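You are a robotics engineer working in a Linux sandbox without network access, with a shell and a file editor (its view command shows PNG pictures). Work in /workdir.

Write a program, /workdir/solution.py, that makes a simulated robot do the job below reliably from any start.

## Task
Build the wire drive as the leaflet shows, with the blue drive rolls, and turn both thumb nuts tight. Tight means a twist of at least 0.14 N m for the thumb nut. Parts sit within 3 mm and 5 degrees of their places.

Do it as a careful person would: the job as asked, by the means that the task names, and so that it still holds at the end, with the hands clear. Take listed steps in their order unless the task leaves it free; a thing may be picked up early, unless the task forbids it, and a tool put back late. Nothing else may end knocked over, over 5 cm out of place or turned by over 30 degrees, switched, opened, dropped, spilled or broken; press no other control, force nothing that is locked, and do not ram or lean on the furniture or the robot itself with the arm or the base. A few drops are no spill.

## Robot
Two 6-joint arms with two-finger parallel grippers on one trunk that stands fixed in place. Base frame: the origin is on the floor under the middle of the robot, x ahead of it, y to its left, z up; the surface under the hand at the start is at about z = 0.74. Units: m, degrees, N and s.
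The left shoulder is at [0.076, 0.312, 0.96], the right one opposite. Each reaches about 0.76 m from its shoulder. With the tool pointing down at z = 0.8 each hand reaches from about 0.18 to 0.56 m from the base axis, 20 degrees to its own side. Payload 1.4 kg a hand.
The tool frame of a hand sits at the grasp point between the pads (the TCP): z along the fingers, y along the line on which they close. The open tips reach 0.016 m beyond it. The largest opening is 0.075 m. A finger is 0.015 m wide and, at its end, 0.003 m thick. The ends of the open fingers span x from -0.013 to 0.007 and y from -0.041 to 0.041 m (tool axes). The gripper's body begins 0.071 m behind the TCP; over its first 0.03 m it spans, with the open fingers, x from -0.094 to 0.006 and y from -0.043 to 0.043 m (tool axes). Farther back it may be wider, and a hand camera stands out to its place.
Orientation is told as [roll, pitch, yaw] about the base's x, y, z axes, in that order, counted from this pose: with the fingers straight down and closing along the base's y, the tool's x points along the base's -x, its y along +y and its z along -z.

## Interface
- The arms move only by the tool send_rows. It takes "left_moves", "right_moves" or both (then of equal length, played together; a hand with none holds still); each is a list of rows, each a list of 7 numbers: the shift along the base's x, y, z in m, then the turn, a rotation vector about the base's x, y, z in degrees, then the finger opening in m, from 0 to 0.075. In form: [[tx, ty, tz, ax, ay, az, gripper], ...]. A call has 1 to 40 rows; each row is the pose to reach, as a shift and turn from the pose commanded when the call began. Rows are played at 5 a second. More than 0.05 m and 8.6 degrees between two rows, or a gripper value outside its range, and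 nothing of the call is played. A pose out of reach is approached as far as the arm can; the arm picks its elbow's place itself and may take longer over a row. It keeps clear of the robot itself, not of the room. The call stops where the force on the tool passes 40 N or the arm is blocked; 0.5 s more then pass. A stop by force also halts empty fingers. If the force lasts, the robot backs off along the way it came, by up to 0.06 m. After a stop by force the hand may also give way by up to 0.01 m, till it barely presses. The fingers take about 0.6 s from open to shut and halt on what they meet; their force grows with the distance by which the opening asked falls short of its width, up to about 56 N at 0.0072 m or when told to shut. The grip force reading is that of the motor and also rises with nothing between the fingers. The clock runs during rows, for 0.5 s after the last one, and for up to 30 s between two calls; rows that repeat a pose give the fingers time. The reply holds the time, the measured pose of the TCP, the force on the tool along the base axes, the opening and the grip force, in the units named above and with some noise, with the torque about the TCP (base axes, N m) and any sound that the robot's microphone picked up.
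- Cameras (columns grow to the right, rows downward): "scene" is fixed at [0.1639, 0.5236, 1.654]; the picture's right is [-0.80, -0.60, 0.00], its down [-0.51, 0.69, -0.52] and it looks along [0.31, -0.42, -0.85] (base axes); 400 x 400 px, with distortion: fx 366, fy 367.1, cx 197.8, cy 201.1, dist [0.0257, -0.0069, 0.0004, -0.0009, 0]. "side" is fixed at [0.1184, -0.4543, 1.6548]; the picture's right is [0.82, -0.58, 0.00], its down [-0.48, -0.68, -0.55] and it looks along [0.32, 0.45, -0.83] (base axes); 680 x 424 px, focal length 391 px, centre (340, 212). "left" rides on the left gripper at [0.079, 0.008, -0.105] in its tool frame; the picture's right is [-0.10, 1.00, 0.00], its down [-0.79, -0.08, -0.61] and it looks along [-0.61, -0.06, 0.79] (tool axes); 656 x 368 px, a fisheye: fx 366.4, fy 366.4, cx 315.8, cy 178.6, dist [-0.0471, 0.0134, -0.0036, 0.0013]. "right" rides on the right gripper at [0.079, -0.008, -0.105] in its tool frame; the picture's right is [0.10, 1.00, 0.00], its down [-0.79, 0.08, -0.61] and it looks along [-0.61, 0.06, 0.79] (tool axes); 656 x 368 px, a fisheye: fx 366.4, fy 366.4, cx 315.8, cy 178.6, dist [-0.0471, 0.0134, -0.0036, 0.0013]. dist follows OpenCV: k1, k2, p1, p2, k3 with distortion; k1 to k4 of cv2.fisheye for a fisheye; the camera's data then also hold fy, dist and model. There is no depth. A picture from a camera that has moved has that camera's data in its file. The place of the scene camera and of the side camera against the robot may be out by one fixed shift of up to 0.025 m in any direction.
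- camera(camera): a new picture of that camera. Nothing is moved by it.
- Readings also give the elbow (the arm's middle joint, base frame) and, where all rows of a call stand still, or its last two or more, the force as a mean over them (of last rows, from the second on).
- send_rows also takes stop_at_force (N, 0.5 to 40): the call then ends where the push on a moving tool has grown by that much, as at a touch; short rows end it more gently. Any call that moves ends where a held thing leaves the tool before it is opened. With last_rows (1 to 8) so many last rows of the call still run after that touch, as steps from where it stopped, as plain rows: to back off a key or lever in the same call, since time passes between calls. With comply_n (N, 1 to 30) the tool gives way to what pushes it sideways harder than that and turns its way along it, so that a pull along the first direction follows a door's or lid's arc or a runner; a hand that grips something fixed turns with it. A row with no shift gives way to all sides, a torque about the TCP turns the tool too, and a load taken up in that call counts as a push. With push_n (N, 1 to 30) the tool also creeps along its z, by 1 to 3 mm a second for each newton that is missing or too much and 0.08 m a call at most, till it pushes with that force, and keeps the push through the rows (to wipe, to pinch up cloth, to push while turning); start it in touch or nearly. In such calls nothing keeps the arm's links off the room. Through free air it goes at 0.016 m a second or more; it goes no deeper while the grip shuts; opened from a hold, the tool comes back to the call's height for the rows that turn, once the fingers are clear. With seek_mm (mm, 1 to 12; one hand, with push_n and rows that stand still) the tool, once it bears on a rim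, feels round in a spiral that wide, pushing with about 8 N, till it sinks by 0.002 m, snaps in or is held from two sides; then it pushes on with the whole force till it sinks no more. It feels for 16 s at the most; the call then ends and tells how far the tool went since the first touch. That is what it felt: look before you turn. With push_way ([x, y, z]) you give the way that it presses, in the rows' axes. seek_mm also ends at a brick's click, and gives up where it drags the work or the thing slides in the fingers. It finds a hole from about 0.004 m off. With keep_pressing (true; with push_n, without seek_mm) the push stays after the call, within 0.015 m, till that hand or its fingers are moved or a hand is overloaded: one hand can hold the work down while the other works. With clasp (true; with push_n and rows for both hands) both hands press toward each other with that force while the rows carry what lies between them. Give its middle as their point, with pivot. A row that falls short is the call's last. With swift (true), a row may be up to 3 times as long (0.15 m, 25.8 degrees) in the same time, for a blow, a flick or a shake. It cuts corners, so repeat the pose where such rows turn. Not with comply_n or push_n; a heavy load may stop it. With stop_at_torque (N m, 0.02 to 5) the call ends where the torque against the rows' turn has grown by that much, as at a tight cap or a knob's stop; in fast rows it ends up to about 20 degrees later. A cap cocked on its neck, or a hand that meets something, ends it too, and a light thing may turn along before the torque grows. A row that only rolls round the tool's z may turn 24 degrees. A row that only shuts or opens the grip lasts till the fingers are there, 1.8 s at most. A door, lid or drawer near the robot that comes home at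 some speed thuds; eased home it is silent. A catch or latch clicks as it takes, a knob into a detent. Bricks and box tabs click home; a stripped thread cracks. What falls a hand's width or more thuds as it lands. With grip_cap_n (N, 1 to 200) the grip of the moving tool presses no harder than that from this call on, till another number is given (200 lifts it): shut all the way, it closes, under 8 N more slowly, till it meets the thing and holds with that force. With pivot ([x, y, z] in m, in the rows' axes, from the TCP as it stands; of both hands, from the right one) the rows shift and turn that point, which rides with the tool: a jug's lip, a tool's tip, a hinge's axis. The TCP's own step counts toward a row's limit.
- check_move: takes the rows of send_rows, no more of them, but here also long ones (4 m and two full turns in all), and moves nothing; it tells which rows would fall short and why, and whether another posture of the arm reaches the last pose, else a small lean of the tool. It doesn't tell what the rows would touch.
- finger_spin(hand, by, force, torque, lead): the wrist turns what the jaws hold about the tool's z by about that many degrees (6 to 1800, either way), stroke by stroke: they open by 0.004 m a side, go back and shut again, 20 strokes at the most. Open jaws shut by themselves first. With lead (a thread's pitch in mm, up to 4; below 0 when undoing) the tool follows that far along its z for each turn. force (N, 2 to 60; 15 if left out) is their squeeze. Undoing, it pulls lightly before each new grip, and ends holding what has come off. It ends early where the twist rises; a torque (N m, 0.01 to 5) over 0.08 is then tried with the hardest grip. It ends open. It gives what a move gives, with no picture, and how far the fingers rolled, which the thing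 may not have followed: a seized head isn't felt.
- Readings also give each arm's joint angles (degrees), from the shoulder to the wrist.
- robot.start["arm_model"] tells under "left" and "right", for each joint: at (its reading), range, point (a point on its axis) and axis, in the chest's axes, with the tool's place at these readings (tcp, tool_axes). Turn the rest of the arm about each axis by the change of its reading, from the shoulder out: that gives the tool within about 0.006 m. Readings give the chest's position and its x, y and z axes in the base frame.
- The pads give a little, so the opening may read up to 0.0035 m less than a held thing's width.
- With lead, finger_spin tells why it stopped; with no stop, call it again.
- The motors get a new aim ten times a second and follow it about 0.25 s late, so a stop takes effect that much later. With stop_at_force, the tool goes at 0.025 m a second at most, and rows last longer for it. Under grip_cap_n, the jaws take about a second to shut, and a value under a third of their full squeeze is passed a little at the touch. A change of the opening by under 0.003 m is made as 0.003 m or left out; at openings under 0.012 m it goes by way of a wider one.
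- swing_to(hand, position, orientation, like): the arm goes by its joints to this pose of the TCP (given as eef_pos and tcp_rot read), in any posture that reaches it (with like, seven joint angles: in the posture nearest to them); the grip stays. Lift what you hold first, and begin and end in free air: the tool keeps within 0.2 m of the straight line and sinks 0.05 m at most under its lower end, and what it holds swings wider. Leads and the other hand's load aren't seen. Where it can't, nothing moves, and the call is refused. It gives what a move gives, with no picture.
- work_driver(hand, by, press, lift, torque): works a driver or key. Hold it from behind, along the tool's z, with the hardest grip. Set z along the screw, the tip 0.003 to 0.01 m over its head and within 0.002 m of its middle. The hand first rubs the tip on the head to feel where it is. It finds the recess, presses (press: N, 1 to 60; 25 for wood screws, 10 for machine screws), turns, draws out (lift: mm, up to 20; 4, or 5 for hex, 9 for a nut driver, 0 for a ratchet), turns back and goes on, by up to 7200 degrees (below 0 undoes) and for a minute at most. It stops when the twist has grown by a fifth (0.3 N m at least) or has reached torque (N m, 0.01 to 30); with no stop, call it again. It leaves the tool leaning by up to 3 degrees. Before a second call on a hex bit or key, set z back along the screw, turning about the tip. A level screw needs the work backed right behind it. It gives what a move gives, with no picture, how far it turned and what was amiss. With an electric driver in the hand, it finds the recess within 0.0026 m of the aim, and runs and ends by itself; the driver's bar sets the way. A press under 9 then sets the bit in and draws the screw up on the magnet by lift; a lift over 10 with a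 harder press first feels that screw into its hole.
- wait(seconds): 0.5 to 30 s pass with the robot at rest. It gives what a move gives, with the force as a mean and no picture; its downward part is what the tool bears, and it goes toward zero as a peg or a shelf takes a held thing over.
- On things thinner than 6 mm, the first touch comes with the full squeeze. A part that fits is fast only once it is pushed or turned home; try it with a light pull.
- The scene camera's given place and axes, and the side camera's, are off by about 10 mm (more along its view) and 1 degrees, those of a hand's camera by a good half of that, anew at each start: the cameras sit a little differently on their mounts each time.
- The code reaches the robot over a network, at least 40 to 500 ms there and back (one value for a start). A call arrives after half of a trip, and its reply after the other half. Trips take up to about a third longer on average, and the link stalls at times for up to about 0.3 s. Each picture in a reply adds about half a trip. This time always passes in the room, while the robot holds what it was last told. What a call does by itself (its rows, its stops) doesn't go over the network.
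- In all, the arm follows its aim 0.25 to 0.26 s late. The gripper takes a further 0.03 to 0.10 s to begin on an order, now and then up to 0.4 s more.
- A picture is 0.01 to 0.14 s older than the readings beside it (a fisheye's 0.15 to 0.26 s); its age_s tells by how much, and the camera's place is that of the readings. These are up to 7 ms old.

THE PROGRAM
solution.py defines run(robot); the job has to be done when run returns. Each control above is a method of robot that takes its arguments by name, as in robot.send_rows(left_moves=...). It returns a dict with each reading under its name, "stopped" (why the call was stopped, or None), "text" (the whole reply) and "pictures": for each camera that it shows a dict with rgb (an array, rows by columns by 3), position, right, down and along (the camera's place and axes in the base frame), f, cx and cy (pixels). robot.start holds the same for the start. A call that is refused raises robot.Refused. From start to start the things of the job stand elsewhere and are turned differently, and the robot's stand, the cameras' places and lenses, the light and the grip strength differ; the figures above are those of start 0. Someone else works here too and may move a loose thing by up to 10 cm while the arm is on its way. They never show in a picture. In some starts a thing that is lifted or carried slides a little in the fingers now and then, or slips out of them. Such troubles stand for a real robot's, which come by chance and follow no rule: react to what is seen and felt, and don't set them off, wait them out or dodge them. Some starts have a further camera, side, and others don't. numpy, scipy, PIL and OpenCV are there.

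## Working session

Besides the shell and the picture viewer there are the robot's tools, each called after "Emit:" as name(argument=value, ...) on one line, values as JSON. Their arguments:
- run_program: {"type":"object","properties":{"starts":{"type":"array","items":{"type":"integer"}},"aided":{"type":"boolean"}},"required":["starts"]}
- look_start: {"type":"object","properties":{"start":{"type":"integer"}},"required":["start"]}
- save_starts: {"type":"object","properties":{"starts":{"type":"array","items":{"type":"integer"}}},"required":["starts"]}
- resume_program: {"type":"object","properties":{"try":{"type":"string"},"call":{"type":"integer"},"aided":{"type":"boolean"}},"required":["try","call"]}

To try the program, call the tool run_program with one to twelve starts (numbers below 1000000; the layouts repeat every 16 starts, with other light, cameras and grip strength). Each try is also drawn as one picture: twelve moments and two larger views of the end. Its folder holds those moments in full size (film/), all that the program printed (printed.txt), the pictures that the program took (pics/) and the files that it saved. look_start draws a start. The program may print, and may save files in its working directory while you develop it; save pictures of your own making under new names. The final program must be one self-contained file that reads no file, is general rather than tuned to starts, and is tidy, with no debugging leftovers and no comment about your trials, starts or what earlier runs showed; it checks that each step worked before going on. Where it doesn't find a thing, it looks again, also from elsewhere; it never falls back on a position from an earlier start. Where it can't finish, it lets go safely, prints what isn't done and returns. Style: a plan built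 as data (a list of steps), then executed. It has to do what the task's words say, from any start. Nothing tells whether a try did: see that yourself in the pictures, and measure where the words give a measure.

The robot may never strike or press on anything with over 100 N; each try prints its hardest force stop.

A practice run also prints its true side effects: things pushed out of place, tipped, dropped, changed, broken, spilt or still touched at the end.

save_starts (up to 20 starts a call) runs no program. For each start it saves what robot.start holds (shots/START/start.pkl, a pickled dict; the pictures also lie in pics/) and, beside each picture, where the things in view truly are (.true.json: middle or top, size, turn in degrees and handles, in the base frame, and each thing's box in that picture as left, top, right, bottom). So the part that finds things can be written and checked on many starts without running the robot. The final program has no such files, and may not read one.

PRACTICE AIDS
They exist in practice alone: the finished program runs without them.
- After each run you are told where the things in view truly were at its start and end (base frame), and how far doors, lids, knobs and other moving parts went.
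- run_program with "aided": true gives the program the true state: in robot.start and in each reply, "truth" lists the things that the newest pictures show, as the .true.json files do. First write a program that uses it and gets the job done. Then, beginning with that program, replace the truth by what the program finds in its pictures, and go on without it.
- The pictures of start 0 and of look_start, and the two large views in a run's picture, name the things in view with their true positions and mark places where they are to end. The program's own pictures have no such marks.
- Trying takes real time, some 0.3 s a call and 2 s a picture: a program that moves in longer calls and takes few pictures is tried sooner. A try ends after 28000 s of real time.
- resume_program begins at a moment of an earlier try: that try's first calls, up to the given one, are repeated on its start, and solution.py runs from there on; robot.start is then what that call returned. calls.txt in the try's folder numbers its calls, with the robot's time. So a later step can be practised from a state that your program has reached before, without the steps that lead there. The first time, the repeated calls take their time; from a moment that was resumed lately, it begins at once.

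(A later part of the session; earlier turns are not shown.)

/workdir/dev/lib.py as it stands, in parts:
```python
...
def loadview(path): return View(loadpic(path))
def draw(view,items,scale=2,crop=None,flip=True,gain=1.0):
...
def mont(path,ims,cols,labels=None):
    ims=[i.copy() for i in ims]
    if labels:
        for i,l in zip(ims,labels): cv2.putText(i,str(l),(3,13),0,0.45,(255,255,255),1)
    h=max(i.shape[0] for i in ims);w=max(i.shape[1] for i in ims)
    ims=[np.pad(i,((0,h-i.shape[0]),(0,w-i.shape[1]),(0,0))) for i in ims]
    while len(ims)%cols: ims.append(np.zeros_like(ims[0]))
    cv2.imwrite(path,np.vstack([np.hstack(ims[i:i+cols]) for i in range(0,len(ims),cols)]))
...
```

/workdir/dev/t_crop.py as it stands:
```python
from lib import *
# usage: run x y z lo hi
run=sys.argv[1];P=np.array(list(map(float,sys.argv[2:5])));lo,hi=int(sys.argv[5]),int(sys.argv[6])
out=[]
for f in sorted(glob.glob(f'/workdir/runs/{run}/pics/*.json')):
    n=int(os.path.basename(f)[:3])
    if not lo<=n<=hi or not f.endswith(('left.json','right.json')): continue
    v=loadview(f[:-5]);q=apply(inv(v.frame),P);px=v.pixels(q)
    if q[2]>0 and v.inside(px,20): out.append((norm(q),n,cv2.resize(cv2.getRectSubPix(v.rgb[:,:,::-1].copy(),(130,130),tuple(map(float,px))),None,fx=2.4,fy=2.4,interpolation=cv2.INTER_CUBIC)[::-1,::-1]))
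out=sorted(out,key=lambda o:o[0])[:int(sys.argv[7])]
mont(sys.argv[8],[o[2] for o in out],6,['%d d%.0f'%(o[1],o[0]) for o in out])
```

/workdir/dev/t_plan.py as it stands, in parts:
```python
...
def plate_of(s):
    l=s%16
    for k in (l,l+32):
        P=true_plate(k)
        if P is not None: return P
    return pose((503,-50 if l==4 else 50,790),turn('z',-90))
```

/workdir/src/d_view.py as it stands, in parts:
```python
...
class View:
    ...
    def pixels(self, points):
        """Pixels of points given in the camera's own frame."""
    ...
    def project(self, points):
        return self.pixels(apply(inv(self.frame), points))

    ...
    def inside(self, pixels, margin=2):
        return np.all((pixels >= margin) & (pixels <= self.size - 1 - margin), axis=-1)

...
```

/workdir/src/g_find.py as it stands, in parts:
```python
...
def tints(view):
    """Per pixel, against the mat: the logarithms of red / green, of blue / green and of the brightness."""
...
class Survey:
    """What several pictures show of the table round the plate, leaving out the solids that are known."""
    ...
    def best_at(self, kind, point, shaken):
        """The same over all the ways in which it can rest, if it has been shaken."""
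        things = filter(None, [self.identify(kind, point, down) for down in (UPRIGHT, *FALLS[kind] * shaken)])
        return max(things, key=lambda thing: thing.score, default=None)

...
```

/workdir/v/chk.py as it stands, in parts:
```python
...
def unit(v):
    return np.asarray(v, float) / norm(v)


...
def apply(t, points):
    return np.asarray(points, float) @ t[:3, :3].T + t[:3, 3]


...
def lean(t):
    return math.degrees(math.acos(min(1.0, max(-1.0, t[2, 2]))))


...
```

View /workdir/v/g.png

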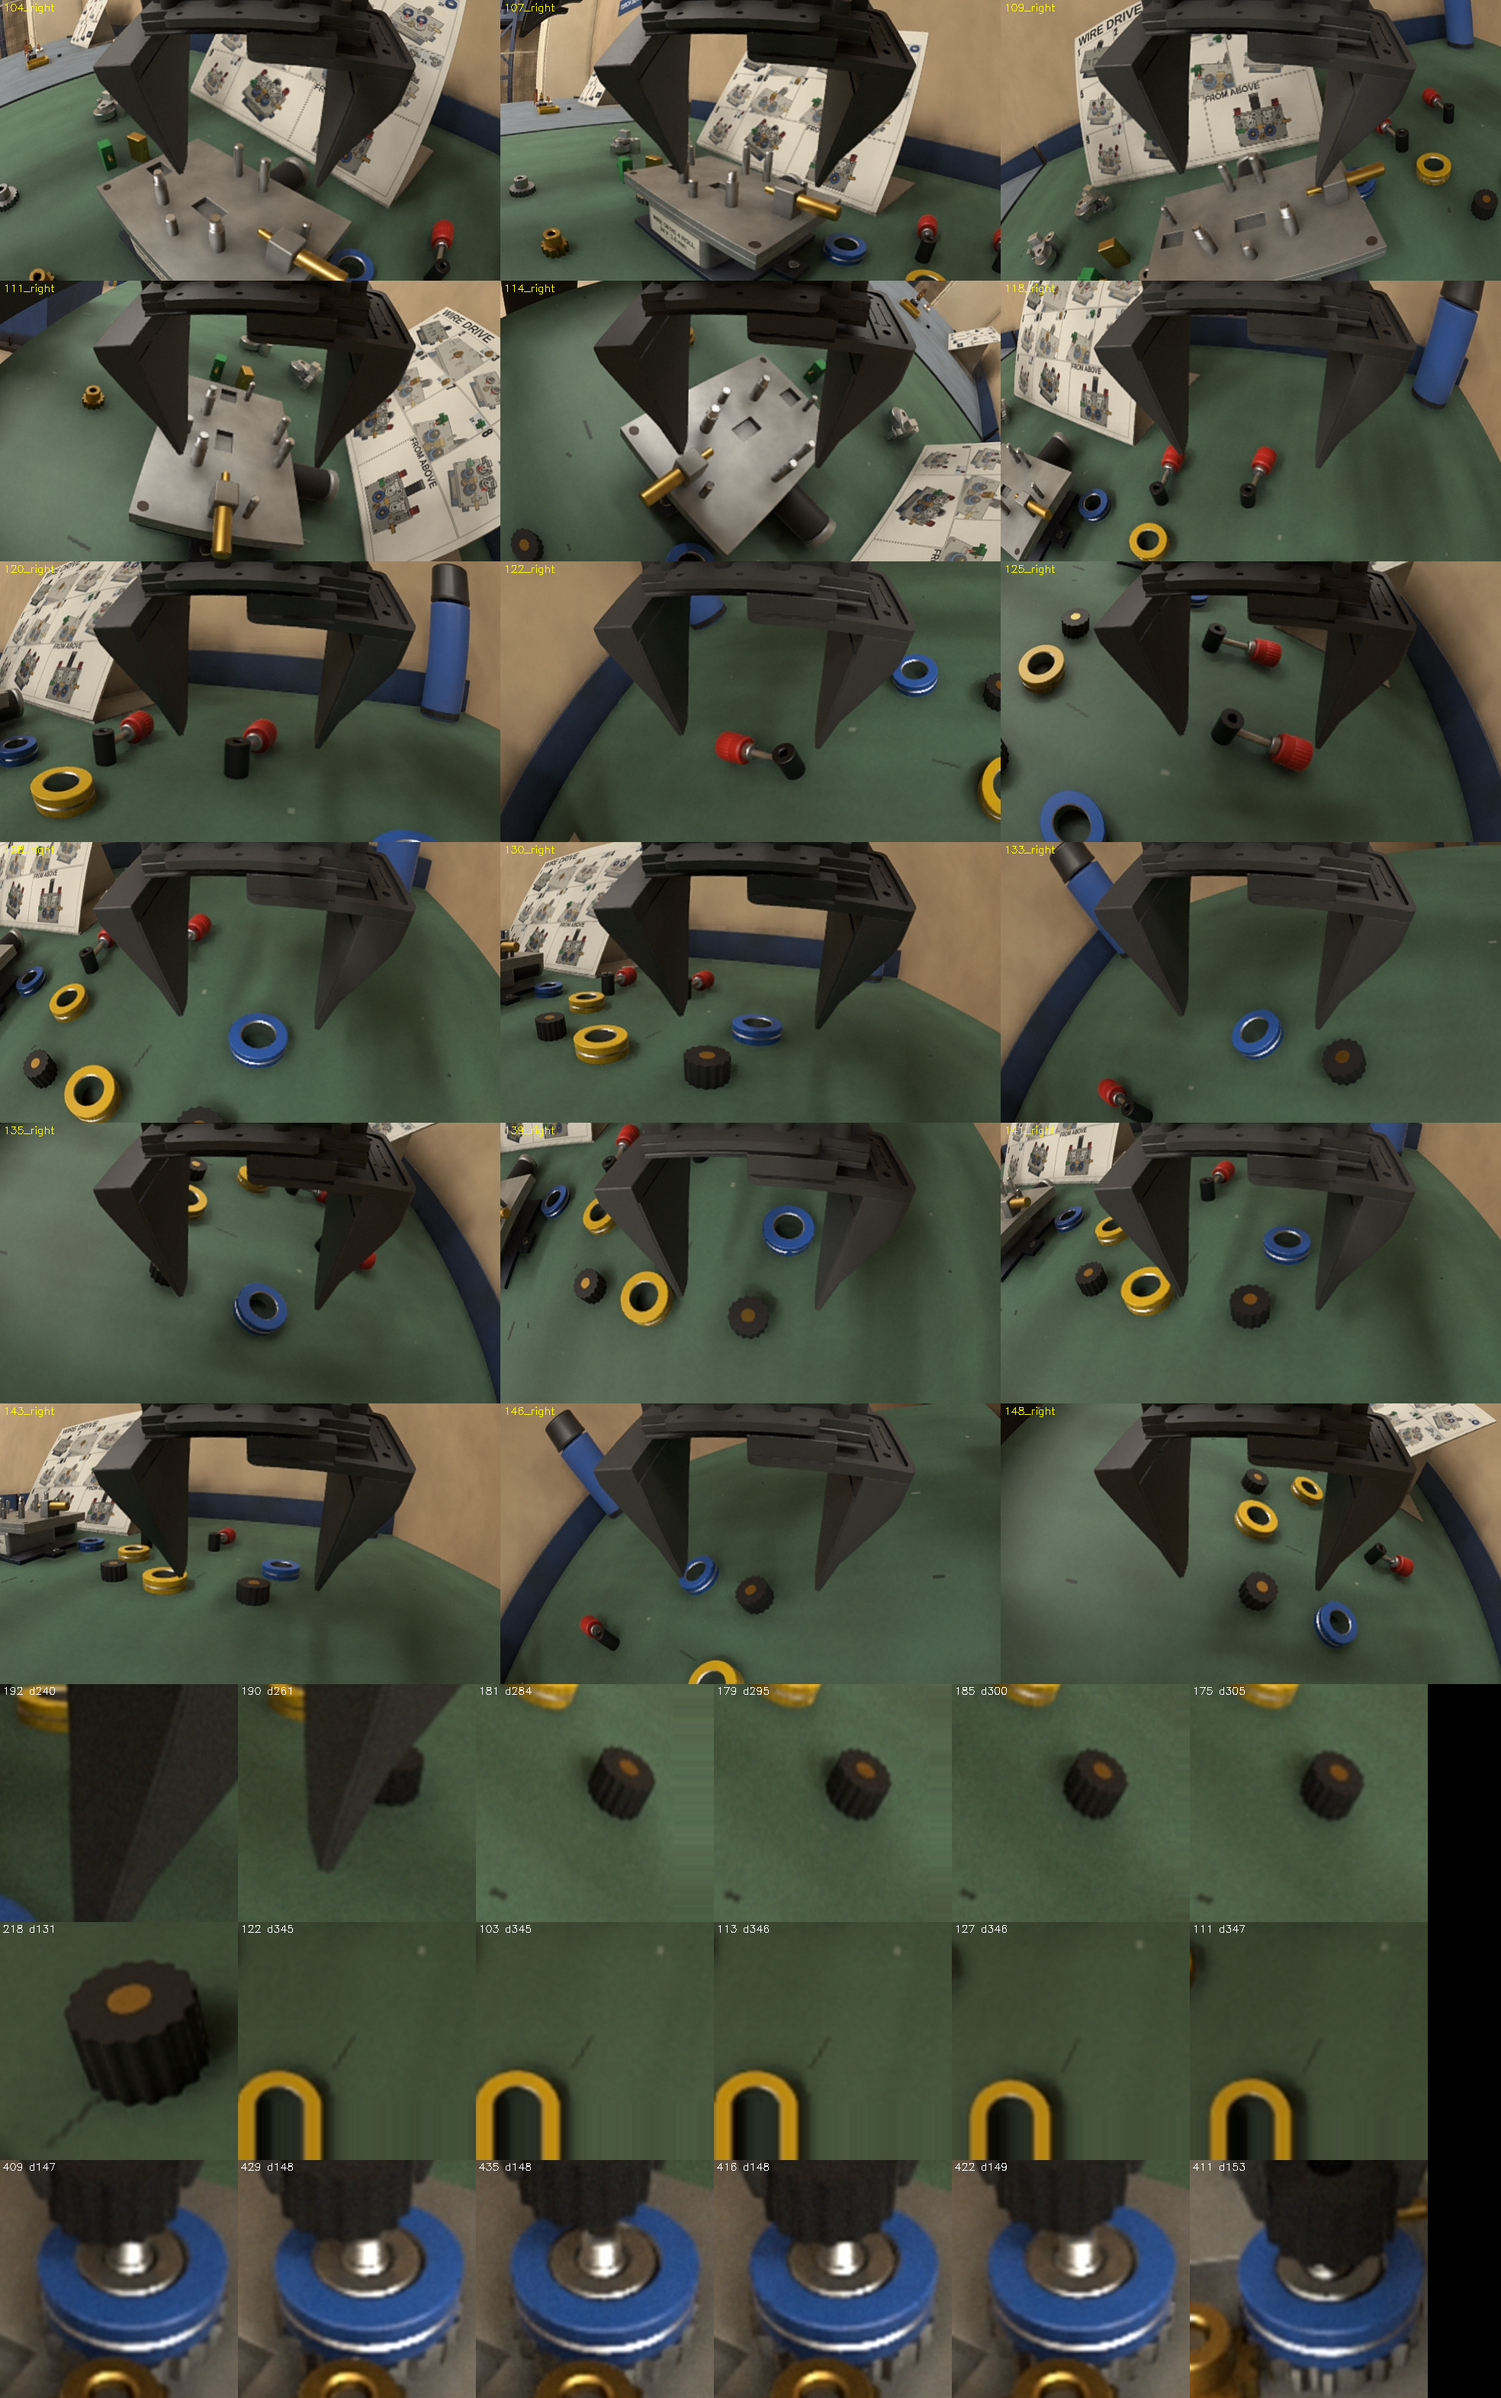

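```bash
cd /workdir; for r in 055_start262 055_start260 055_start267; do ls runs/$r/pics/*t.json | xargs -n1 basename | cut -d_ -f1 | sort -n | tr '\n' ' '; echo; ls runs/$r; done; grep -n "tensioner" runs/055_start260/out.txt | cut -c1-160 | sed -n 1,40p; grep -n "tensioner" runs/055_start267/out.txt | cut -c1-160 | sed -n 1,40p
```

```text
000 000 006 011 016 021 026 031 036 041 046 051 058 064 069 074 079 084 089 094 099 104 108 114 117 122 125 129 131 135 140 142 148 150 154 156 160 165 167 173 175 179 181 185 190 192 198 200 203 206 210 216 218 223 225 229 231 235 241 243 245 247 250 261 267 272 278 280 285 287 292 301 364 369 371 377 386 390 396 398 403 405 409 411 416 418 422 424 429 431 435 437 441 444 448 450 454 461 467 471 476 480 484 488 492 497 501 505 509 514 518 522 528 532 536 540 545 549 553 557 562 566 571 575 579 583 587 592 596 600 604 609 613 617 622 627 631 635 640 644 648 652 656 660 666 670 674 678 682 686 691 695 700 705 709 713 718 722 726 730 735 740 744 749 753 757 762 766 770 774 778 782 787 791 795 800 804 808 813 817 821 825 830 834 839 843 847 851 856 860 864 868 872 876 880 885 889 894 898 902 907 911 915 919 924 928 932 936 941 945 950 954 958 962 966 970 974 978 982 987 993 997 1002 1006 1010 1014 1019 1023 1027 1031 1035 1039 1044 1048 1052 1057 1061 1065 1069 1073 1077 1082 1086 1090 1095 1099 1103 1107 1112 1117 1121 1125 1129 1133 1138 1142 1146 1150 1154 1158 1162 1166 1170 1175 1180 1184 1189 1193 1197 1201 1206 1210 1214 1218 1222 1226 1231 1235 1239 1243 1247 1252 1256 1260 1264 1269 1273 1277 1282 1286 1290 1294 1299 1303 1307 1311 
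calls.txt
ck_0.pkl
ck_1.pkl
ck_2.pkl
ck_3.pkl
ck_4.pkl
ck_5.pkl
ck_6.pkl
ck_7.pkl
film
film.png
out.txt
pics
printed.txt
s092_spot.jpg
s094_spot.jpg
s099_sight.jpg
s101_sight.jpg
s104_sight.jpg
s106_sight.jpg
s1087_stray.jpg
s110_check.jpg
s114_spot.jpg
s116_spot.jpg
s1179_stray.jpg
s121_sight.jpg
s123_sight.jpg
s126_sight.jpg
s128_sight.jpg
s132_check.jpg
s136_spot.jpg
s138_spot.jpg
s143_sight.jpg
s145_sight.jpg
s148_sight.jpg
s150_sight.jpg
s154_check.jpg
s158_spot.jpg
s160_spot.jpg
s165_sight.jpg
s167_sight.jpg
s170_sight.jpg
s172_sight.jpg
s176_check.jpg
s181_spot.jpg
s183_spot.jpg
s188_sight.jpg
s190_sight.jpg
s193_sight.jpg
s195_sight.jpg
s199_check.jpg
s204_spot.jpg
s206_spot.jpg
s208_spot.jpg
s210_spot.jpg
s212_spot.jpg
s233_examine.jpg
s238_spot.jpg
s240_spot.jpg
s245_sight.jpg
s247_sight.jpg
s251_sight.jpg
s259_check.jpg
s318_check.jpg
s323_spot.jpg
s325_spot.jpg
s330_sight.jpg
s348_spot.jpg
s350_spot.jpg
s355_sight.jpg
s357_sight.jpg
s361_sight.jpg
s363_sight.jpg
s367_sight.jpg
s369_sight.jpg
s373_sight.jpg
s375_sight.jpg
s379_sight.jpg
s381_sight.jpg
s385_sight.jpg
s387_sight.jpg
s391_sight.jpg
s393_sight.jpg
s397_sight.jpg
s399_sight.jpg
s403_sight.jpg
s410_check.jpg
s440_stray.jpg
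s532_stray.jpg
s624_stray.jpg
s718_stray.jpg
s810_stray.jpg
s902_stray.jpg
s995_stray.jpg
solution.py
stray1087.pkl
stray1179.pkl
stray440.pkl
stray532.pkl
stray624.pkl
stray718.pkl
stray810.pkl
stray902.pkl
stray995.pkl
000 000 006 011 016 021 026 031 036 041 046 051 056 063 068 073 078 083 088 093 099 104 106 118 122 127 132 134 137 145 149 155 157 163 165 169 171 175 181 183 185 191 193 197 199 203 209 211 213 219 221 224 227 231 236 239 244 246 250 252 256 260 262 268 270 273 275 280 284 288 292 297 301 303 308 311 315 322 392 397 399 401 406 408 412 420 481 485 487 492 494 497 500 503 505 508 510 513 515 519 521 524 526 530 535 537 539 545 547 550 552 555 557 560 562 566 568 572 576 578 580 585 587 590 594 598 602 604 606 612 617 622 624 626 631 641 643 649 652 655 658 662 666 670 672 674 676 678 690 695 699 704 708 712 716 720 725 727 729 731 733 738 748 750 752 757 759 763 765 769 774 782 786 790 795 799 803 809 813 817 822 826 830 834 838 842 846 850 856 860 865 869 873 877 881 885 890 894 898 904 908 912 917 921 925 930 934 938 942 946 950 954 958 964 968 973 977 981 985 989 993 998 1002 1006 1011 1015 1019 1025 1029 1033 1038 1042 1046 1050 1054 1058 1062 1066 1071 1075 1080 1085 1089 1093 1097 1101 1106 1110 1114 1119 1123 1127 1131 1137 1142 1146 1150 1154 1158 1162 1167 1171 1175 1180 1184 1188 1192 1198 1202 1206 1210 1215 1219 1223 1227 1231 1236 1241 1245 1249 1253 1257 1261 1267 1271 1275 1280 1284 1288 1292 1297 1301 1305 1309 1315 1319 1323 1327 1331 1336 1341 1346 1350 1354 1358 1362 1366 1371 1376 1380 1384 1388 1392 1396 1401 1405 1410 1415 1419 1423 1427 1431 1436 1441 1445 1449 1453 1457 1461 1466 1470 1474 1479 1484 1488 1492 1497 1501 1505 1509 1514 1518 1522 1526 1530 1535 1540 1544 1548 1552 1556 1560 
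calls.txt
ck_0.pkl
ck_1.pkl
ck_10.pkl
ck_11.pkl
ck_12.pkl
ck_13.pkl
ck_2.pkl
ck_3.pkl
ck_4.pkl
ck_5.pkl
ck_6.pkl
ck_7.pkl
ck_8.pkl
ck_9.pkl
film
film.png
out.txt
pics
printed.txt
s083_spot.jpg
s085_spot.jpg
s1000_stray.jpg
s1034_check.jpg
s103_examine.jpg
s1064_check.jpg
s107_spot.jpg
s1094_stray.jpg
s109_spot.jpg
s111_spot.jpg
s1162_check.jpg
s1192_stray.jpg
s1261_check.jpg
s127_spot.jpg
s1291_stray.jpg
s1295_check.jpg
s129_spot.jpg
s1325_stray.jpg
s134_sight.jpg
s1359_check.jpg
s136_sight.jpg
s1389_stray.jpg
s139_sight.jpg
s141_sight.jpg
s1457_check.jpg
s145_check.jpg
s1487_stray.jpg
s150_spot.jpg
s152_spot.jpg
s154_spot.jpg
s159_sight.jpg
s161_sight.jpg
s164_sight.jpg
s166_sight.jpg
s170_check.jpg
s175_spot.jpg
s177_spot.jpg
s179_spot.jpg
s184_sight.jpg
s186_sight.jpg
s189_sight.jpg
s191_sight.jpg
s195_check.jpg
s200_spot.jpg
s202_spot.jpg
s207_sight.jpg
s209_sight.jpg
s212_sight.jpg
s214_sight.jpg
s218_check.jpg
s222_spot.jpg
s224_spot.jpg
s229_sight.jpg
s231_sight.jpg
s234_sight.jpg
s236_sight.jpg
s240_check.jpg
s260_spot.jpg
s262_spot.jpg
s267_sight.jpg
s269_sight.jpg
s273_sight.jpg
s280_check.jpg
s346_check.jpg
s350_spot.jpg
s352_spot.jpg
s354_spot.jpg
s359_sight.jpg
s361_sight.jpg
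s365_sight.jpg
s372_check.jpg
s430_check.jpg
s434_spot.jpg
s436_spot.jpg
s441_sight.jpg
s443_sight.jpg
s446_sight.jpg
s448_sight.jpg
s451_sight.jpg
s453_sight.jpg
s456_sight.jpg
s458_sight.jpg
s461_sight.jpg
s463_sight.jpg
s466_sight.jpg
s468_sight.jpg
s471_sight.jpg
s473_sight.jpg
s477_check.jpg
s482_spot.jpg
s484_spot.jpg
s486_spot.jpg
s491_sight.jpg
s493_sight.jpg
s496_sight.jpg
s498_sight.jpg
s501_sight.jpg
s503_sight.jpg
s506_sight.jpg
s508_sight.jpg
s511_sight.jpg
s513_sight.jpg
s517_check.jpg
s521_spot.jpg
s523_spot.jpg
s525_spot.jpg
s530_sight.jpg
s532_sight.jpg
s535_sight.jpg
s538_sight.jpg
s542_check.jpg
s546_spot.jpg
s548_spot.jpg
s550_spot.jpg
s565_spot.jpg
s567_spot.jpg
s569_spot.jpg
s574_sight.jpg
s584_spot.jpg
s586_spot.jpg
s592_sight.jpg
s594_sight.jpg
s597_sight.jpg
s600_sight.jpg
s604_check.jpg
s608_check.jpg
s612_spot.jpg
s614_spot.jpg
s616_spot.jpg
s618_spot.jpg
s620_spot.jpg
s631_check.jpg
s661_stray.jpg
s665_spot.jpg
s667_spot.jpg
s669_spot.jpg
s671_spot.jpg
s673_spot.jpg
s678_sight.jpg
s688_spot.jpg
s690_spot.jpg
s692_spot.jpg
s697_sight.jpg
s699_sight.jpg
s702_sight.jpg
s704_sight.jpg
s708_check.jpg
s713_check.jpg
s788_stray.jpg
s822_check.jpg
s894_stray.jpg
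s928_check.jpg
solution.py
stray1000.pkl
stray1094.pkl
stray1192.pkl
stray1291.pkl
stray1325.pkl
stray1389.pkl
stray1487.pkl
stray661.pkl
stray788.pkl
stray894.pkl
000 000 006 011 016 021 026 031 036 041 046 051 056 063 068 073 078 083 088 093 098 102 108 111 113 115 121 123 127 129 133 138 140 146 148 152 154 158 163 165 172 176 181 183 189 191 194 197 201 206 208 210 215 218 221 223 228 233 235 238 243 245 249 251 255 259 262 264 269 271 276 284 351 356 361 365 369 371 373 375 380 383 387 395 455 459 461 466 475 478 488 493 498 503 505 510 512 515 517 520 522 526 528 531 533 536 538 541 543 547 549 553 557 559 561 566 568 571 573 578 582 584 589 591 594 597 601 606 608 613 615 618 621 625 629 635 637 639 641 646 656 658 661 667 671 676 681 685 689 693 697 703 707 709 711 713 715 720 731 733 738 740 743 745 749 754 759 764 769 773 777 782 786 790 794 799 803 807 812 816 820 825 829 833 837 841 845 850 854 858 862 866 872 877 881 885 889 894 898 902 906 911 915 919 924 928 933 937 941 945 949 953 957 962 966 970 974 978 983 989 993 997 1001 1006 1010 1014 1018 1023 1027 1031 1036 1040 1044 1048 1052 1057 1061 1065 1069 1074 1078 1082 1086 1093 1098 1102 1106 1110 1115 1119 1124 1128 1133 1137 1141 1147 1151 1155 1159 1163 1167 1171 1175 1179 1184 1189 1193 1197 1201 1205 1210 1215 1219 1223 1227 1232 1236 1240 1244 1249 1254 1259 1264 1268 1272 1276 1280 1284 1288 1292 1298 1303 1307 1311 1315 1319 1324 1330 1334 1338 1342 1347 1351 1355 1359 1364 1368 1372 1377 1381 1385 1389 1393 1397 1401 1405 1410 1415 1419 1423 1427 1432 1437 1441 1445 1449 1454 1458 1462 1466 1471 1475 1479 1484 1488 1492 1497 1501 1505 1509 1515 1519 1524 1528 1532 1536 1541 1546 1550 1554 1558 1563 1567 1571 1576 1581 1585 1589 1594 1598 1602 1606 1610 1614 1619 1623 1627 1632 1636 1640 1644 1649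 1654 1658 1662 1667 1672 1676 1680 1684 1689 1693 1697 1702 1706 1710 1714 1718 1722 1726 1730 1734 1739 1743 1747 1751 1755 1761 1766 1770 1774 1778 1783 1787 1791 1795 1800 1804 1808 1813 1817 1821 1825 1829 1833 1837 1841 1845 1850 1854 1858 1862 
calls.txt
ck_0.pkl
ck_1.pkl
ck_10.pkl
ck_11.pkl
ck_12.pkl
ck_13.pkl
ck_2.pkl
ck_3.pkl
ck_4.pkl
ck_5.pkl
ck_6.pkl
ck_7.pkl
ck_8.pkl
ck_9.pkl
film
film.png
out.txt
pics
printed.txt
s087_spot.jpg
s089_spot.jpg
s091_spot.jpg
s093_spot.jpg
s098_sight.jpg
s100_sight.jpg
s1020_check.jpg
s103_sight.jpg
s105_sight.jpg
s1096_stray.jpg
s109_check.jpg
s1137_check.jpg
s113_spot.jpg
s115_spot.jpg
s120_sight.jpg
s1211_stray.jpg
s122_sight.jpg
s1250_check.jpg
s125_sight.jpg
s127_sight.jpg
s131_check.jpg
s1323_stray.jpg
s1356_check.jpg
s135_spot.jpg
s137_spot.jpg
s1429_stray.jpg
s1464_check.jpg
s151_spot.jpg
s1537_stray.jpg
s153_spot.jpg
s1571_check.jpg
s158_sight.jpg
s160_sight.jpg
s163_sight.jpg
s1644_stray.jpg
s165_sight.jpg
s1681_check.jpg
s169_check.jpg
s173_spot.jpg
s1754_stray.jpg
s175_spot.jpg
s177_spot.jpg
s182_sight.jpg
s184_sight.jpg
s187_sight.jpg
s189_sight.jpg
s193_check.jpg
s198_spot.jpg
s200_spot.jpg
s202_spot.jpg
s207_sight.jpg
s209_sight.jpg
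s212_sight.jpg
s214_sight.jpg
s218_check.jpg
s222_spot.jpg
s224_spot.jpg
s226_spot.jpg
s231_sight.jpg
s233_sight.jpg
s237_sight.jpg
s245_check.jpg
s307_check.jpg
s324_spot.jpg
s326_spot.jpg
s328_spot.jpg
s330_spot.jpg
s335_sight.jpg
s337_sight.jpg
s341_sight.jpg
s349_check.jpg
s405_check.jpg
s409_spot.jpg
s411_spot.jpg
s416_sight.jpg
s425_spot.jpg
s427_spot.jpg
s447_examine.jpg
s451_spot.jpg
s453_spot.jpg
s458_sight.jpg
s460_sight.jpg
s463_sight.jpg
s465_sight.jpg
s468_sight.jpg
s470_sight.jpg
s473_sight.jpg
s475_sight.jpg
s478_sight.jpg
s480_sight.jpg
s483_sight.jpg
s485_sight.jpg
s488_sight.jpg
s490_sight.jpg
s493_sight.jpg
s495_sight.jpg
s499_check.jpg
s503_spot.jpg
s505_spot.jpg
s507_spot.jpg
s512_sight.jpg
s514_sight.jpg
s517_sight.jpg
s519_sight.jpg
s523_check.jpg
s527_spot.jpg
s529_spot.jpg
s534_sight.jpg
s536_sight.jpg
s539_sight.jpg
s542_sight.jpg
s546_check.jpg
s550_spot.jpg
s552_spot.jpg
s557_sight.jpg
s559_sight.jpg
s562_sight.jpg
s565_sight.jpg
s569_check.jpg
s573_check.jpg
s578_spot.jpg
s580_spot.jpg
s582_spot.jpg
s584_spot.jpg
s589_sight.jpg
s599_spot.jpg
s601_spot.jpg
s603_spot.jpg
s609_check.jpg
s639_stray.jpg
s648_spot.jpg
s650_spot.jpg
s652_spot.jpg
s654_spot.jpg
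s656_spot.jpg
s661_sight.jpg
s671_spot.jpg
s673_spot.jpg
s678_sight.jpg
s680_sight.jpg
s683_sight.jpg
s685_sight.jpg
s689_check.jpg
s694_check.jpg
s767_stray.jpg
s804_check.jpg
s877_stray.jpg
s914_check.jpg
s987_stray.jpg
solution.py
stray1096.pkl
stray1211.pkl
stray1323.pkl
stray1429.pkl
stray1537.pkl
stray1644.pkl
stray1754.pkl
stray639.pkl
stray767.pkl
stray877.pkl
stray987.pkl
25:[79 143s] found tensioner 0.52 [ 613.51 -252.03  739.15] -96.57 0.13
27:[79 143s] found tensioner 0.46 [ 730.38 -258.34  738.01] -84.15 0.24
226:[350 771s] confirm tensioner 1.00 0.65 [0. 2.]
445:[608 1425s] WAY left tensioner [ 614. -252.] right 5.05 tilt 28 closing 90 15.7 gap 14 
446:[612 1443s] confirm tensioner 0.97 0.61 [ 0. -2.]
447:[612 1443s] confirm tensioner 0.98 0.64 [4. 0.]
448:[612 1443s] spot tensioner 30 0.54 [ 1.23 -4.15  2.55 -0.18 -0.23 -0.58]
450:[614 1448s] spot tensioner 16 0.53 [-2.31  0.06 -0.24 -0.14 -0.04  0.12]
453:[616 1452s] spot tensioner 16 0.50 [ 0.86  0.13  0.04 -0.1   0.01 -0.21]
456:[618 1455s] spot tensioner 16 0.52 [ 0.59  0.31 -0.73 -0.14 -0.01  0.15]
459:[620 1459s] spot tensioner 16 0.52 [-1.03 -0.21  0.37 -0.19  0.04  0.01]
463:FAULT over_plate left tensioner [517.26  -0.84 856.88] lean 1
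464:fit left tensioner: fault
466:[640 1498s] found tensioner 0.09 [585.31 -16.33 749.81] -45.17 89.90
467:[661 1533s] STRAY tensioner 0.06 [534.58 -28.79 821.46] down [ 0.15  0.03 -0.99]
468:[661 1533s] found tensioner 0.20 [609.83 -43.11 740.06] -27.59 0.03
469:[661 1533s] WAY left tensioner [ 730. -258.] right 5.75 tilt 48 closing 90 11.0 gap 14 RELAY [438. 128.] lean 0>0
470:[665 1569s] confirm tensioner 0.90 0.57 [2. 2.]
471:[665 1569s] spot tensioner 30 0.51 [-1.54 -2.96  1.73 -0.12  0.21 -0.02]
473:[667 1574s] spot tensioner 16 0.57 [-1.32 -0.52  0.32 -0.31  0.06  0.2 ]
476:[669 1578s] spot tensioner 16 0.58 [ 0.87 -0.    0.15 -0.17  0.12  0.21]
479:[671 1581s] spot tensioner 16 0.57 [-1.48  0.19  0.37 -0.39  0.04 -0.08]
482:[673 1585s] spot tensioner 16 0.57 [ 1.7  -0.07 -0.65 -0.2   0.08 -0.09]
488:[683 1609s] WAY left tensioner [437. 126.] left 4.25 tilt 24 closing 90 15.7 gap 14 
489:[688 1626s] confirm tensioner 0.97 0.56 [4. 2.]
490:[688 1626s] spot tensioner 30 0.55 [-1.8   2.53  0.54  0.53  0.24  0.72]
492:[690 1631s] spot tensioner 16 0.52 [-1.32  0.9   0.47  0.05 -0.07  0.19]
495:[692 1635s] spot tensioner 16 0.52 [-0.22 -0.41  0.11  0.09 -0.02  0.2 ]
509:[708 1671s] INSPECT left tensioner 0.45 [ 0.05 -0.25  0.41 -0.17  0.06  0.04]
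510:[708 1671s] DONE 13 fit left tensioner real 3023 cpu 247
513:[725 1706s] found tensioner 0.21 [595.99 -28.6  741.09] -46.72 0.27
514:[742 1737s] found tensioner 0.22 [589.83 -22.26 742.86] -58.43 0.43
515:[768 1780s] found tensioner 0.22 [589.83 -22.26 742.86] -58.43 0.43
516:[788 1812s] STRAY tensioner 0.10 [540.64  -6.94 816.85] down [ 0.98 -0.18 -0.05]
517:[818 1881s] found tensioner 0.18 [610.34 -41.49 738.68] -28.14 0.28
518:fit right tensioner: no tensioner was found
520:[831 1911s] found tensioner 0.21 [595.94 -28.85 742.77] -46.44 0.55
521:[848 1942s] found tensioner 0.22 [597.11 -34.11 742.16] -45.43 0.26
522:[874 1984s] found tensioner 0.19 [608.14 -43.12 739.83] -30.95 0.00
523:[894 2016s] STRAY tensioner 0.11 [523.32 -28.93 818.59] down [ 0.99 -0.09 -0.07]
25:[82 151s] found tensioner 0.49 [ 615.9  -263.76  740.18] -89.49 0.10
26:[82 151s] found tensioner 0.45 [575.53 -58.08 739.17] -55.48 0.25
134:[198 430s] confirm tensioner 1.00 0.62 [0. 2.]
412:[573 1366s] WAY left tensioner [ 616. -264.] right 4.18 tilt 24 closing 90 11.0 gap 14 RELAY [358. -91.] lean 0>0
413:[578 1403s] confirm tensioner 1.00 0.65 [-2.  2.]
414:[578 1403s] spot tensioner 30 0.52 [-2.39 -4.19  1.88 -0.19  0.48  0.08]
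416:[580 1408s] spot tensioner 16 0.51 [ 2.31  0.54  0.15  0.01 -0.07 -0.37]
419:[582 1412s] spot tensioner 16 0.52 [ 0.11 -0.14  0.4  -0.11 -0.01  0.08]
422:[584 1416s] spot tensioner 16 0.51 [-0.25  0.32 -0.42 -0.1  -0.09  0.18]
428:[594 1439s] WAY left tensioner [359. -92.] left 4.28 tilt 24 closing 90 15.7 gap 14 
429:[599 1463s] confirm tensioner 1.00 0.66 [0. 2.]
430:[599 1463s] spot tensioner 30 0.57 [-1.92 -2.09  1.34 -0.2   0.39 -0.23]
432:[601 1468s] spot tensioner 16 0.55 [-0.65  1.38  0.09 -0.07 -0.    0.18]
435:[603 1472s] spot tensioner 16 0.51 [ 0.23 -0.01 -0.18  0.02 -0.    0.11]
439:fit left tensioner: the left arm stopped short: stopped in row 12 (left hand): the held thing left the tool; the commanded pose is now the measured one
441:[639 1538s] STRAY tensioner 0.12 [530.11  82.65 811.1 ] down [ 0.94 -0.13  0.3 ]
442:[644 1570s] found tensioner 0.11 [ 390.59 -131.06  740.79] 9.98 0.10
443:[644 1570s] WAY left tensioner [576. -58.] right 4.90 tilt 40 closing 135 11.0 gap 14 RELAY [357. 195.] lean 0>0
444:[648 1590s] confirm tensioner 1.00 0.64 [0. 4.]
445:[648 1590s] spot tensioner 30 0.49 [ 0.41 -1.16  1.97  0.01  0.37  0.23]
447:[650 1595s] spot tensioner 16 0.51 [ 2.68 -0.54 -0.17 -0.34  0.11 -0.15]
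450:[652 1598s] spot tensioner 16 0.49 [ 0.18 -0.45  0.38 -0.39  0.08  0.23]
453:[654 1602s] spot tensioner 16 0.52 [ 0.52  0.09  0.51 -0.32  0.11  0.18]
456:[656 1605s] spot tensioner 16 0.52 [-0.68 -0.55 -0.55 -0.5   0.08  0.01]
462:[666 1630s] WAY left tensioner [354. 192.] left 4.02 tilt 24 closing 90 15.7 gap 14 
463:[671 1648s] confirm tensioner 1.00 0.64 [4. 2.]
464:[671 1648s] spot tensioner 30 0.58 [-2.76  0.23  1.55  0.22 -0.06  0.24]
466:[673 1653s] spot tensioner 16 0.56 [-1.16 -0.3   0.35 -0.02 -0.04  0.16]
480:[689 1691s] INSPECT left tensioner 0.48 [-0.29 -0.07  0.14 -0.1  -0.31 -0.7 ]
481:[689 1691s] DONE 13 fit left tensioner real 3097 cpu 239
483:[767 1837s] STRAY tensioner 0.13 [529.32  82.85 811.5 ] down [ 0.99 -0.13  0.02]
484:[800 1903s] found tensioner 0.10 [ 390.63 -131.05  740.8 ] 10.22 0.10
485:fit right tensioner: no tensioner was found
487:[877 2042s] STRAY tensioner 0.12 [529.17  82.89 811.22] down [ 0.99 -0.13  0.03]
488:[910 2107s] found tensioner 0.11 [ 377.   -131.38  741.15] -4.39 0.10
489:fit right tensioner: no tensioner was found
491:[987 2250s] STRAY tensioner 0.12 [540.54 105.02 817.51] down [ 0.99 -0.    0.15]
492:[1016 2320s] found tensioner 0.10 [ 390.5  -131.12  740.93] 10.05 0.11
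493:fit right tensioner: no tensioner was found
497:[1096 2464s] STRAY tensioner 0.12 [529.08  82.73 811.24] down [ 0.99 -0.13 -0.  ]
```

```bash
cd /workdir/dev; python3 t_crop.py 055_start262 310 -10 748 380 405 6 /workdir/v/c.png; python3 t_crop.py 055_start262 479 -130 752 250 378 6 /workdir/v/d.png; python3 t_crop.py 055_start260 631 3 765 680 1600 6 /workdir/v/e.png; python3 t_crop.py 055_start267 378 -78 765 660 1600 6 /workdir/v/f.png; python3 -c "
import cv2,numpy as np
ims=[cv2.imread('/workdir/v/%s.png'%n) for n in 'cdef'];w=max(i.shape[1] for i in ims)
cv2.imwrite('/workdir/v/g.png',cv2.resize(np.vstack([np.pad(i,((0,0),(0,w-i.shape[1]),(0,0))) for i in ims]),None,fx=0.75,fy=0.75))"
```

```text
(no output)
```

View /workdir/v/g.png

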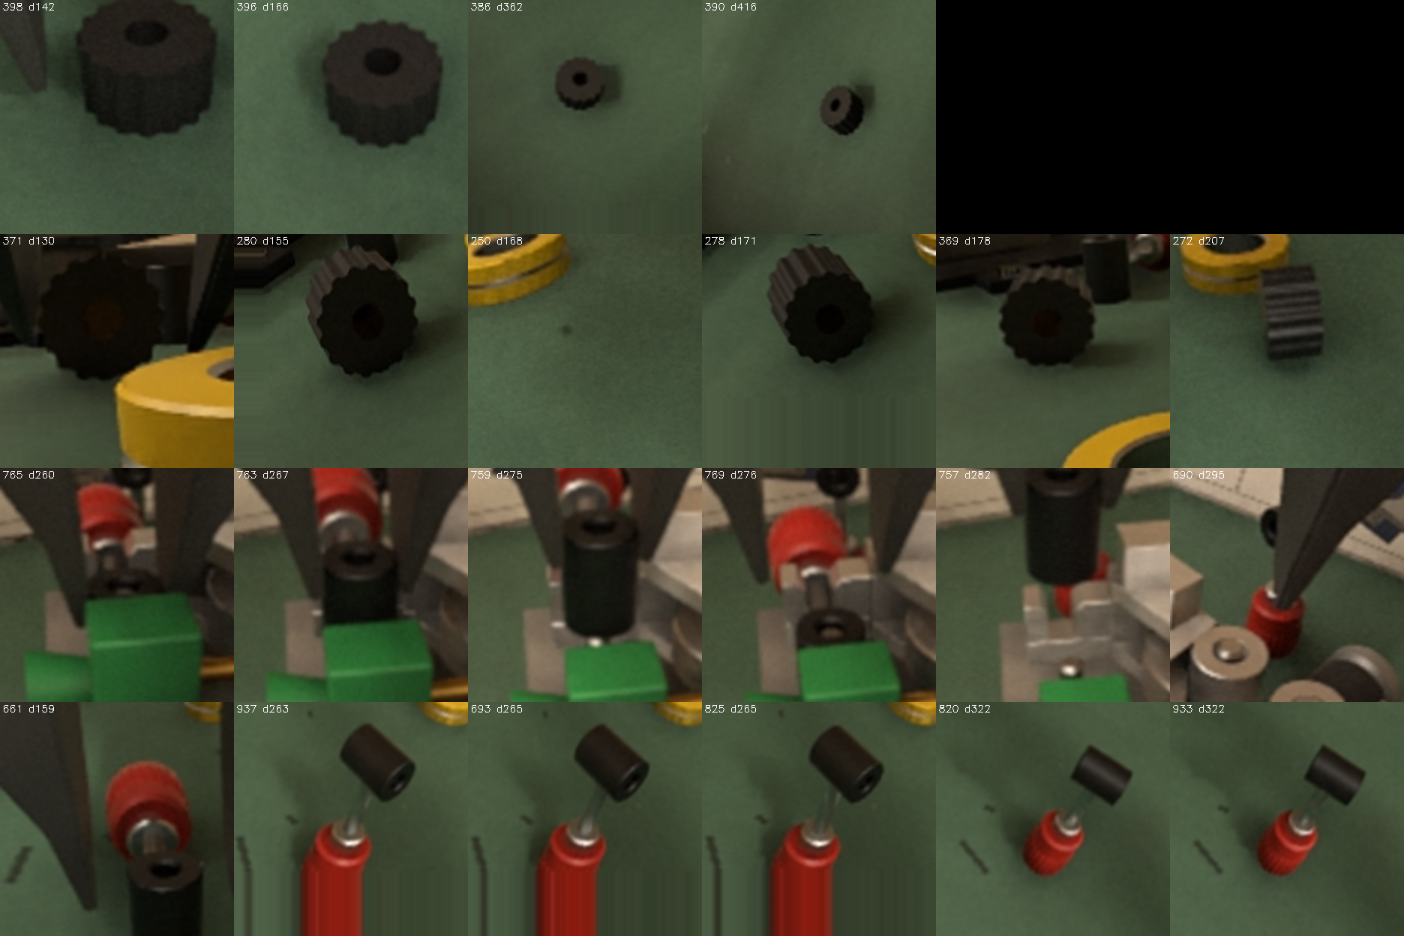

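```bash
cd /workdir; grep -n -A14 "FAULT over_plate" runs/055_start266/out.txt | cut -c1-220; grep -n "no arm\|STRAY\|another grip" runs/055_start266/out.txt | head -12 | cut -c1-200; cat > dev/t_cap.py <<'E'
from t_way import *
import lib as L
L.LOG=lambda *a:None
def redness(view,place):
    z=14.8 if apply(inv(place),view.frame[:3,3])[2]>7.5 else 0.3
    a=np.arange(16)*math.pi/8
    pts=np.array([[(r*math.cos(b),r*math.sin(b),z) for b in a] for r in (1,2,3,7.5,9,10.5)])
    t=cv2.remap(tints(view),view.project(apply(place,pts)).astype(np.float32),None,cv2.INTER_LINEAR)
    w=t[...,0]-t[...,1]
    return np.median(w[:3])-np.median(w[3:]),np.median(t[:3,:,2])-np.median(t[3:,:,2]),abs(unit(view.frame[:3,3]-place[:3,3])@place[:3,2])
def near(run,P,lo,hi,far=330):
    for f in sorted(glob.glob(f'/workdir/runs/{run}/pics/*t.json')):
        n=int(os.path.basename(f)[:3])
        if not lo<=n<=hi: continue
        v=loadview(f[:-5]);q=apply(inv(v.frame),P)
        if q[2]>0 and v.inside(v.pixels(q),25) and norm(q)<far: yield n,v
ims=[];ls=[]
for run,P,lo,hi in [('055_start262',(310,-10,748),380,400),('055_start262',(479,-130,752),270,372),('055_start262',(405,-165,748),200,232),('055_start262',(529,-241,748),280,290)]:
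    for n,v in near(run,np.array(P,float),lo,hi,400):
        Pl=plate_of(int(run.split('start')[1])%16);S=Survey([v],Pl,[])
        t=S.best_at(NUT,np.array([*P[:2],740.]),True)
        if t and t.score>0.25:
            r=redness(v,t.place);print(run,n,'%.2f lean %.0f'%(t.score,lean(t.place)),np.round(r,2));ims.append(draw(v,[(NUT.shape,t.place)],2,(80,80)));ls.append('%d %.2f'%(n,r[0]))
mont('/workdir/v/a.png',ims,8,ls)
E
cd dev; timeout 200 python3 t_cap.py
```

```text
132:FAULT over_plate right blue roll [491.56  44.67 856.18] lean 1
133-fit right blue roll: fault
134-[208 447s] found blue drive roll 0.17 [ 161.95 -542.74  752.28] 116.34 90.55
135-[229 480s] STRAY blue drive roll 0.65 [501.81  41.96 801.35] down [-0.25  0.08 -0.97]
136-[229 480s] WAY right blue roll [501.  41.] left 6.87 PINCH [0. 0. 7.] 40 dir [-0.26 -0.22 -0.94] across -0.22 along -0.86 down [ 0.25 -0.08 -0.97] > [-0. -0. -1.] gap 11 RELAY [423. 188.] lean 15>0
137-[233 504s] spot blue drive roll 30 0.66 [-1.11 -1.23 -1.61 -0.47  0.49  0.85]
138-fit right blue roll: the blue drive roll needs another grip
139-fit right blue roll: no arm can bring the right blue roll
140-[242 525s] found blue drive roll 0.30 [ 880.36 -482.47  769.05] -120.19 89.37
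141-   !! 244 send_rows stopped in row 36 (left hand): the force on the tool passed its limit at 40 N (the readings are from after the stop); the commanded pose is now the measured one ['stops so far: 1, the hardest at 4
142-fit right blue roll: the left arm stopped short: stopped in row 36 (left hand): the force on the tool passed its limit at 40 N (the readings are from after the stop); the commanded pose is now the measured one
143-[244 538s] found blue drive roll 0.30 [ 880.36 -482.47  769.05] -120.19 89.37
144-   !! 245 send_rows stopped in row 39 (left hand): the arm was blocked (forearm on something outside); the commanded pose is now the measured one ['the left forearm leant on something, up to 45 N', 'hardest press of 
145-fit right blue roll: the left arm stopped short: stopped in row 39 (left hand): the arm was blocked (forearm on something outside); the commanded pose is now the measured one
146-[245 548s] found blue drive roll 0.30 [ 880.36 -482.47  769.05] -120.19 89.37
135:[229 480s] STRAY blue drive roll 0.65 [501.81  41.96 801.35] down [-0.25  0.08 -0.97]
138:fit right blue roll: the blue drive roll needs another grip
139:fit right blue roll: no arm can bring the right blue roll
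055_start262 386 0.59 lean 0 [ 0.29 -1.86  0.9 ]
055_start262 396 0.28 lean 1 [ 0.03 -0.96  0.78]
055_start262 398 0.26 lean 1 [0.   0.05 0.63]
055_start262 278 0.45 lean 92 [ 0.02 -0.98  0.82]
055_start262 280 0.37 lean 88 [ 0.29 -0.87  0.9 ]
055_start262 301 0.42 lean 90 [-0.01 -0.22  0.77]
055_start262 364 0.48 lean 90 [0.75 0.77 0.62]
055_start262 369 0.28 lean 88 [ 0.67 -0.52  0.97]
055_start262 200 0.61 lean 0 [0.63 0.57 0.46]
055_start262 203 0.61 lean 0 [0.51 0.44 0.41]
055_start262 206 0.58 lean 0 [0.53 0.41 0.39]
055_start262 210 0.63 lean 0 [0.6  0.5  0.45]
055_start262 280 0.58 lean 1 [1.04 0.81 0.48]
```

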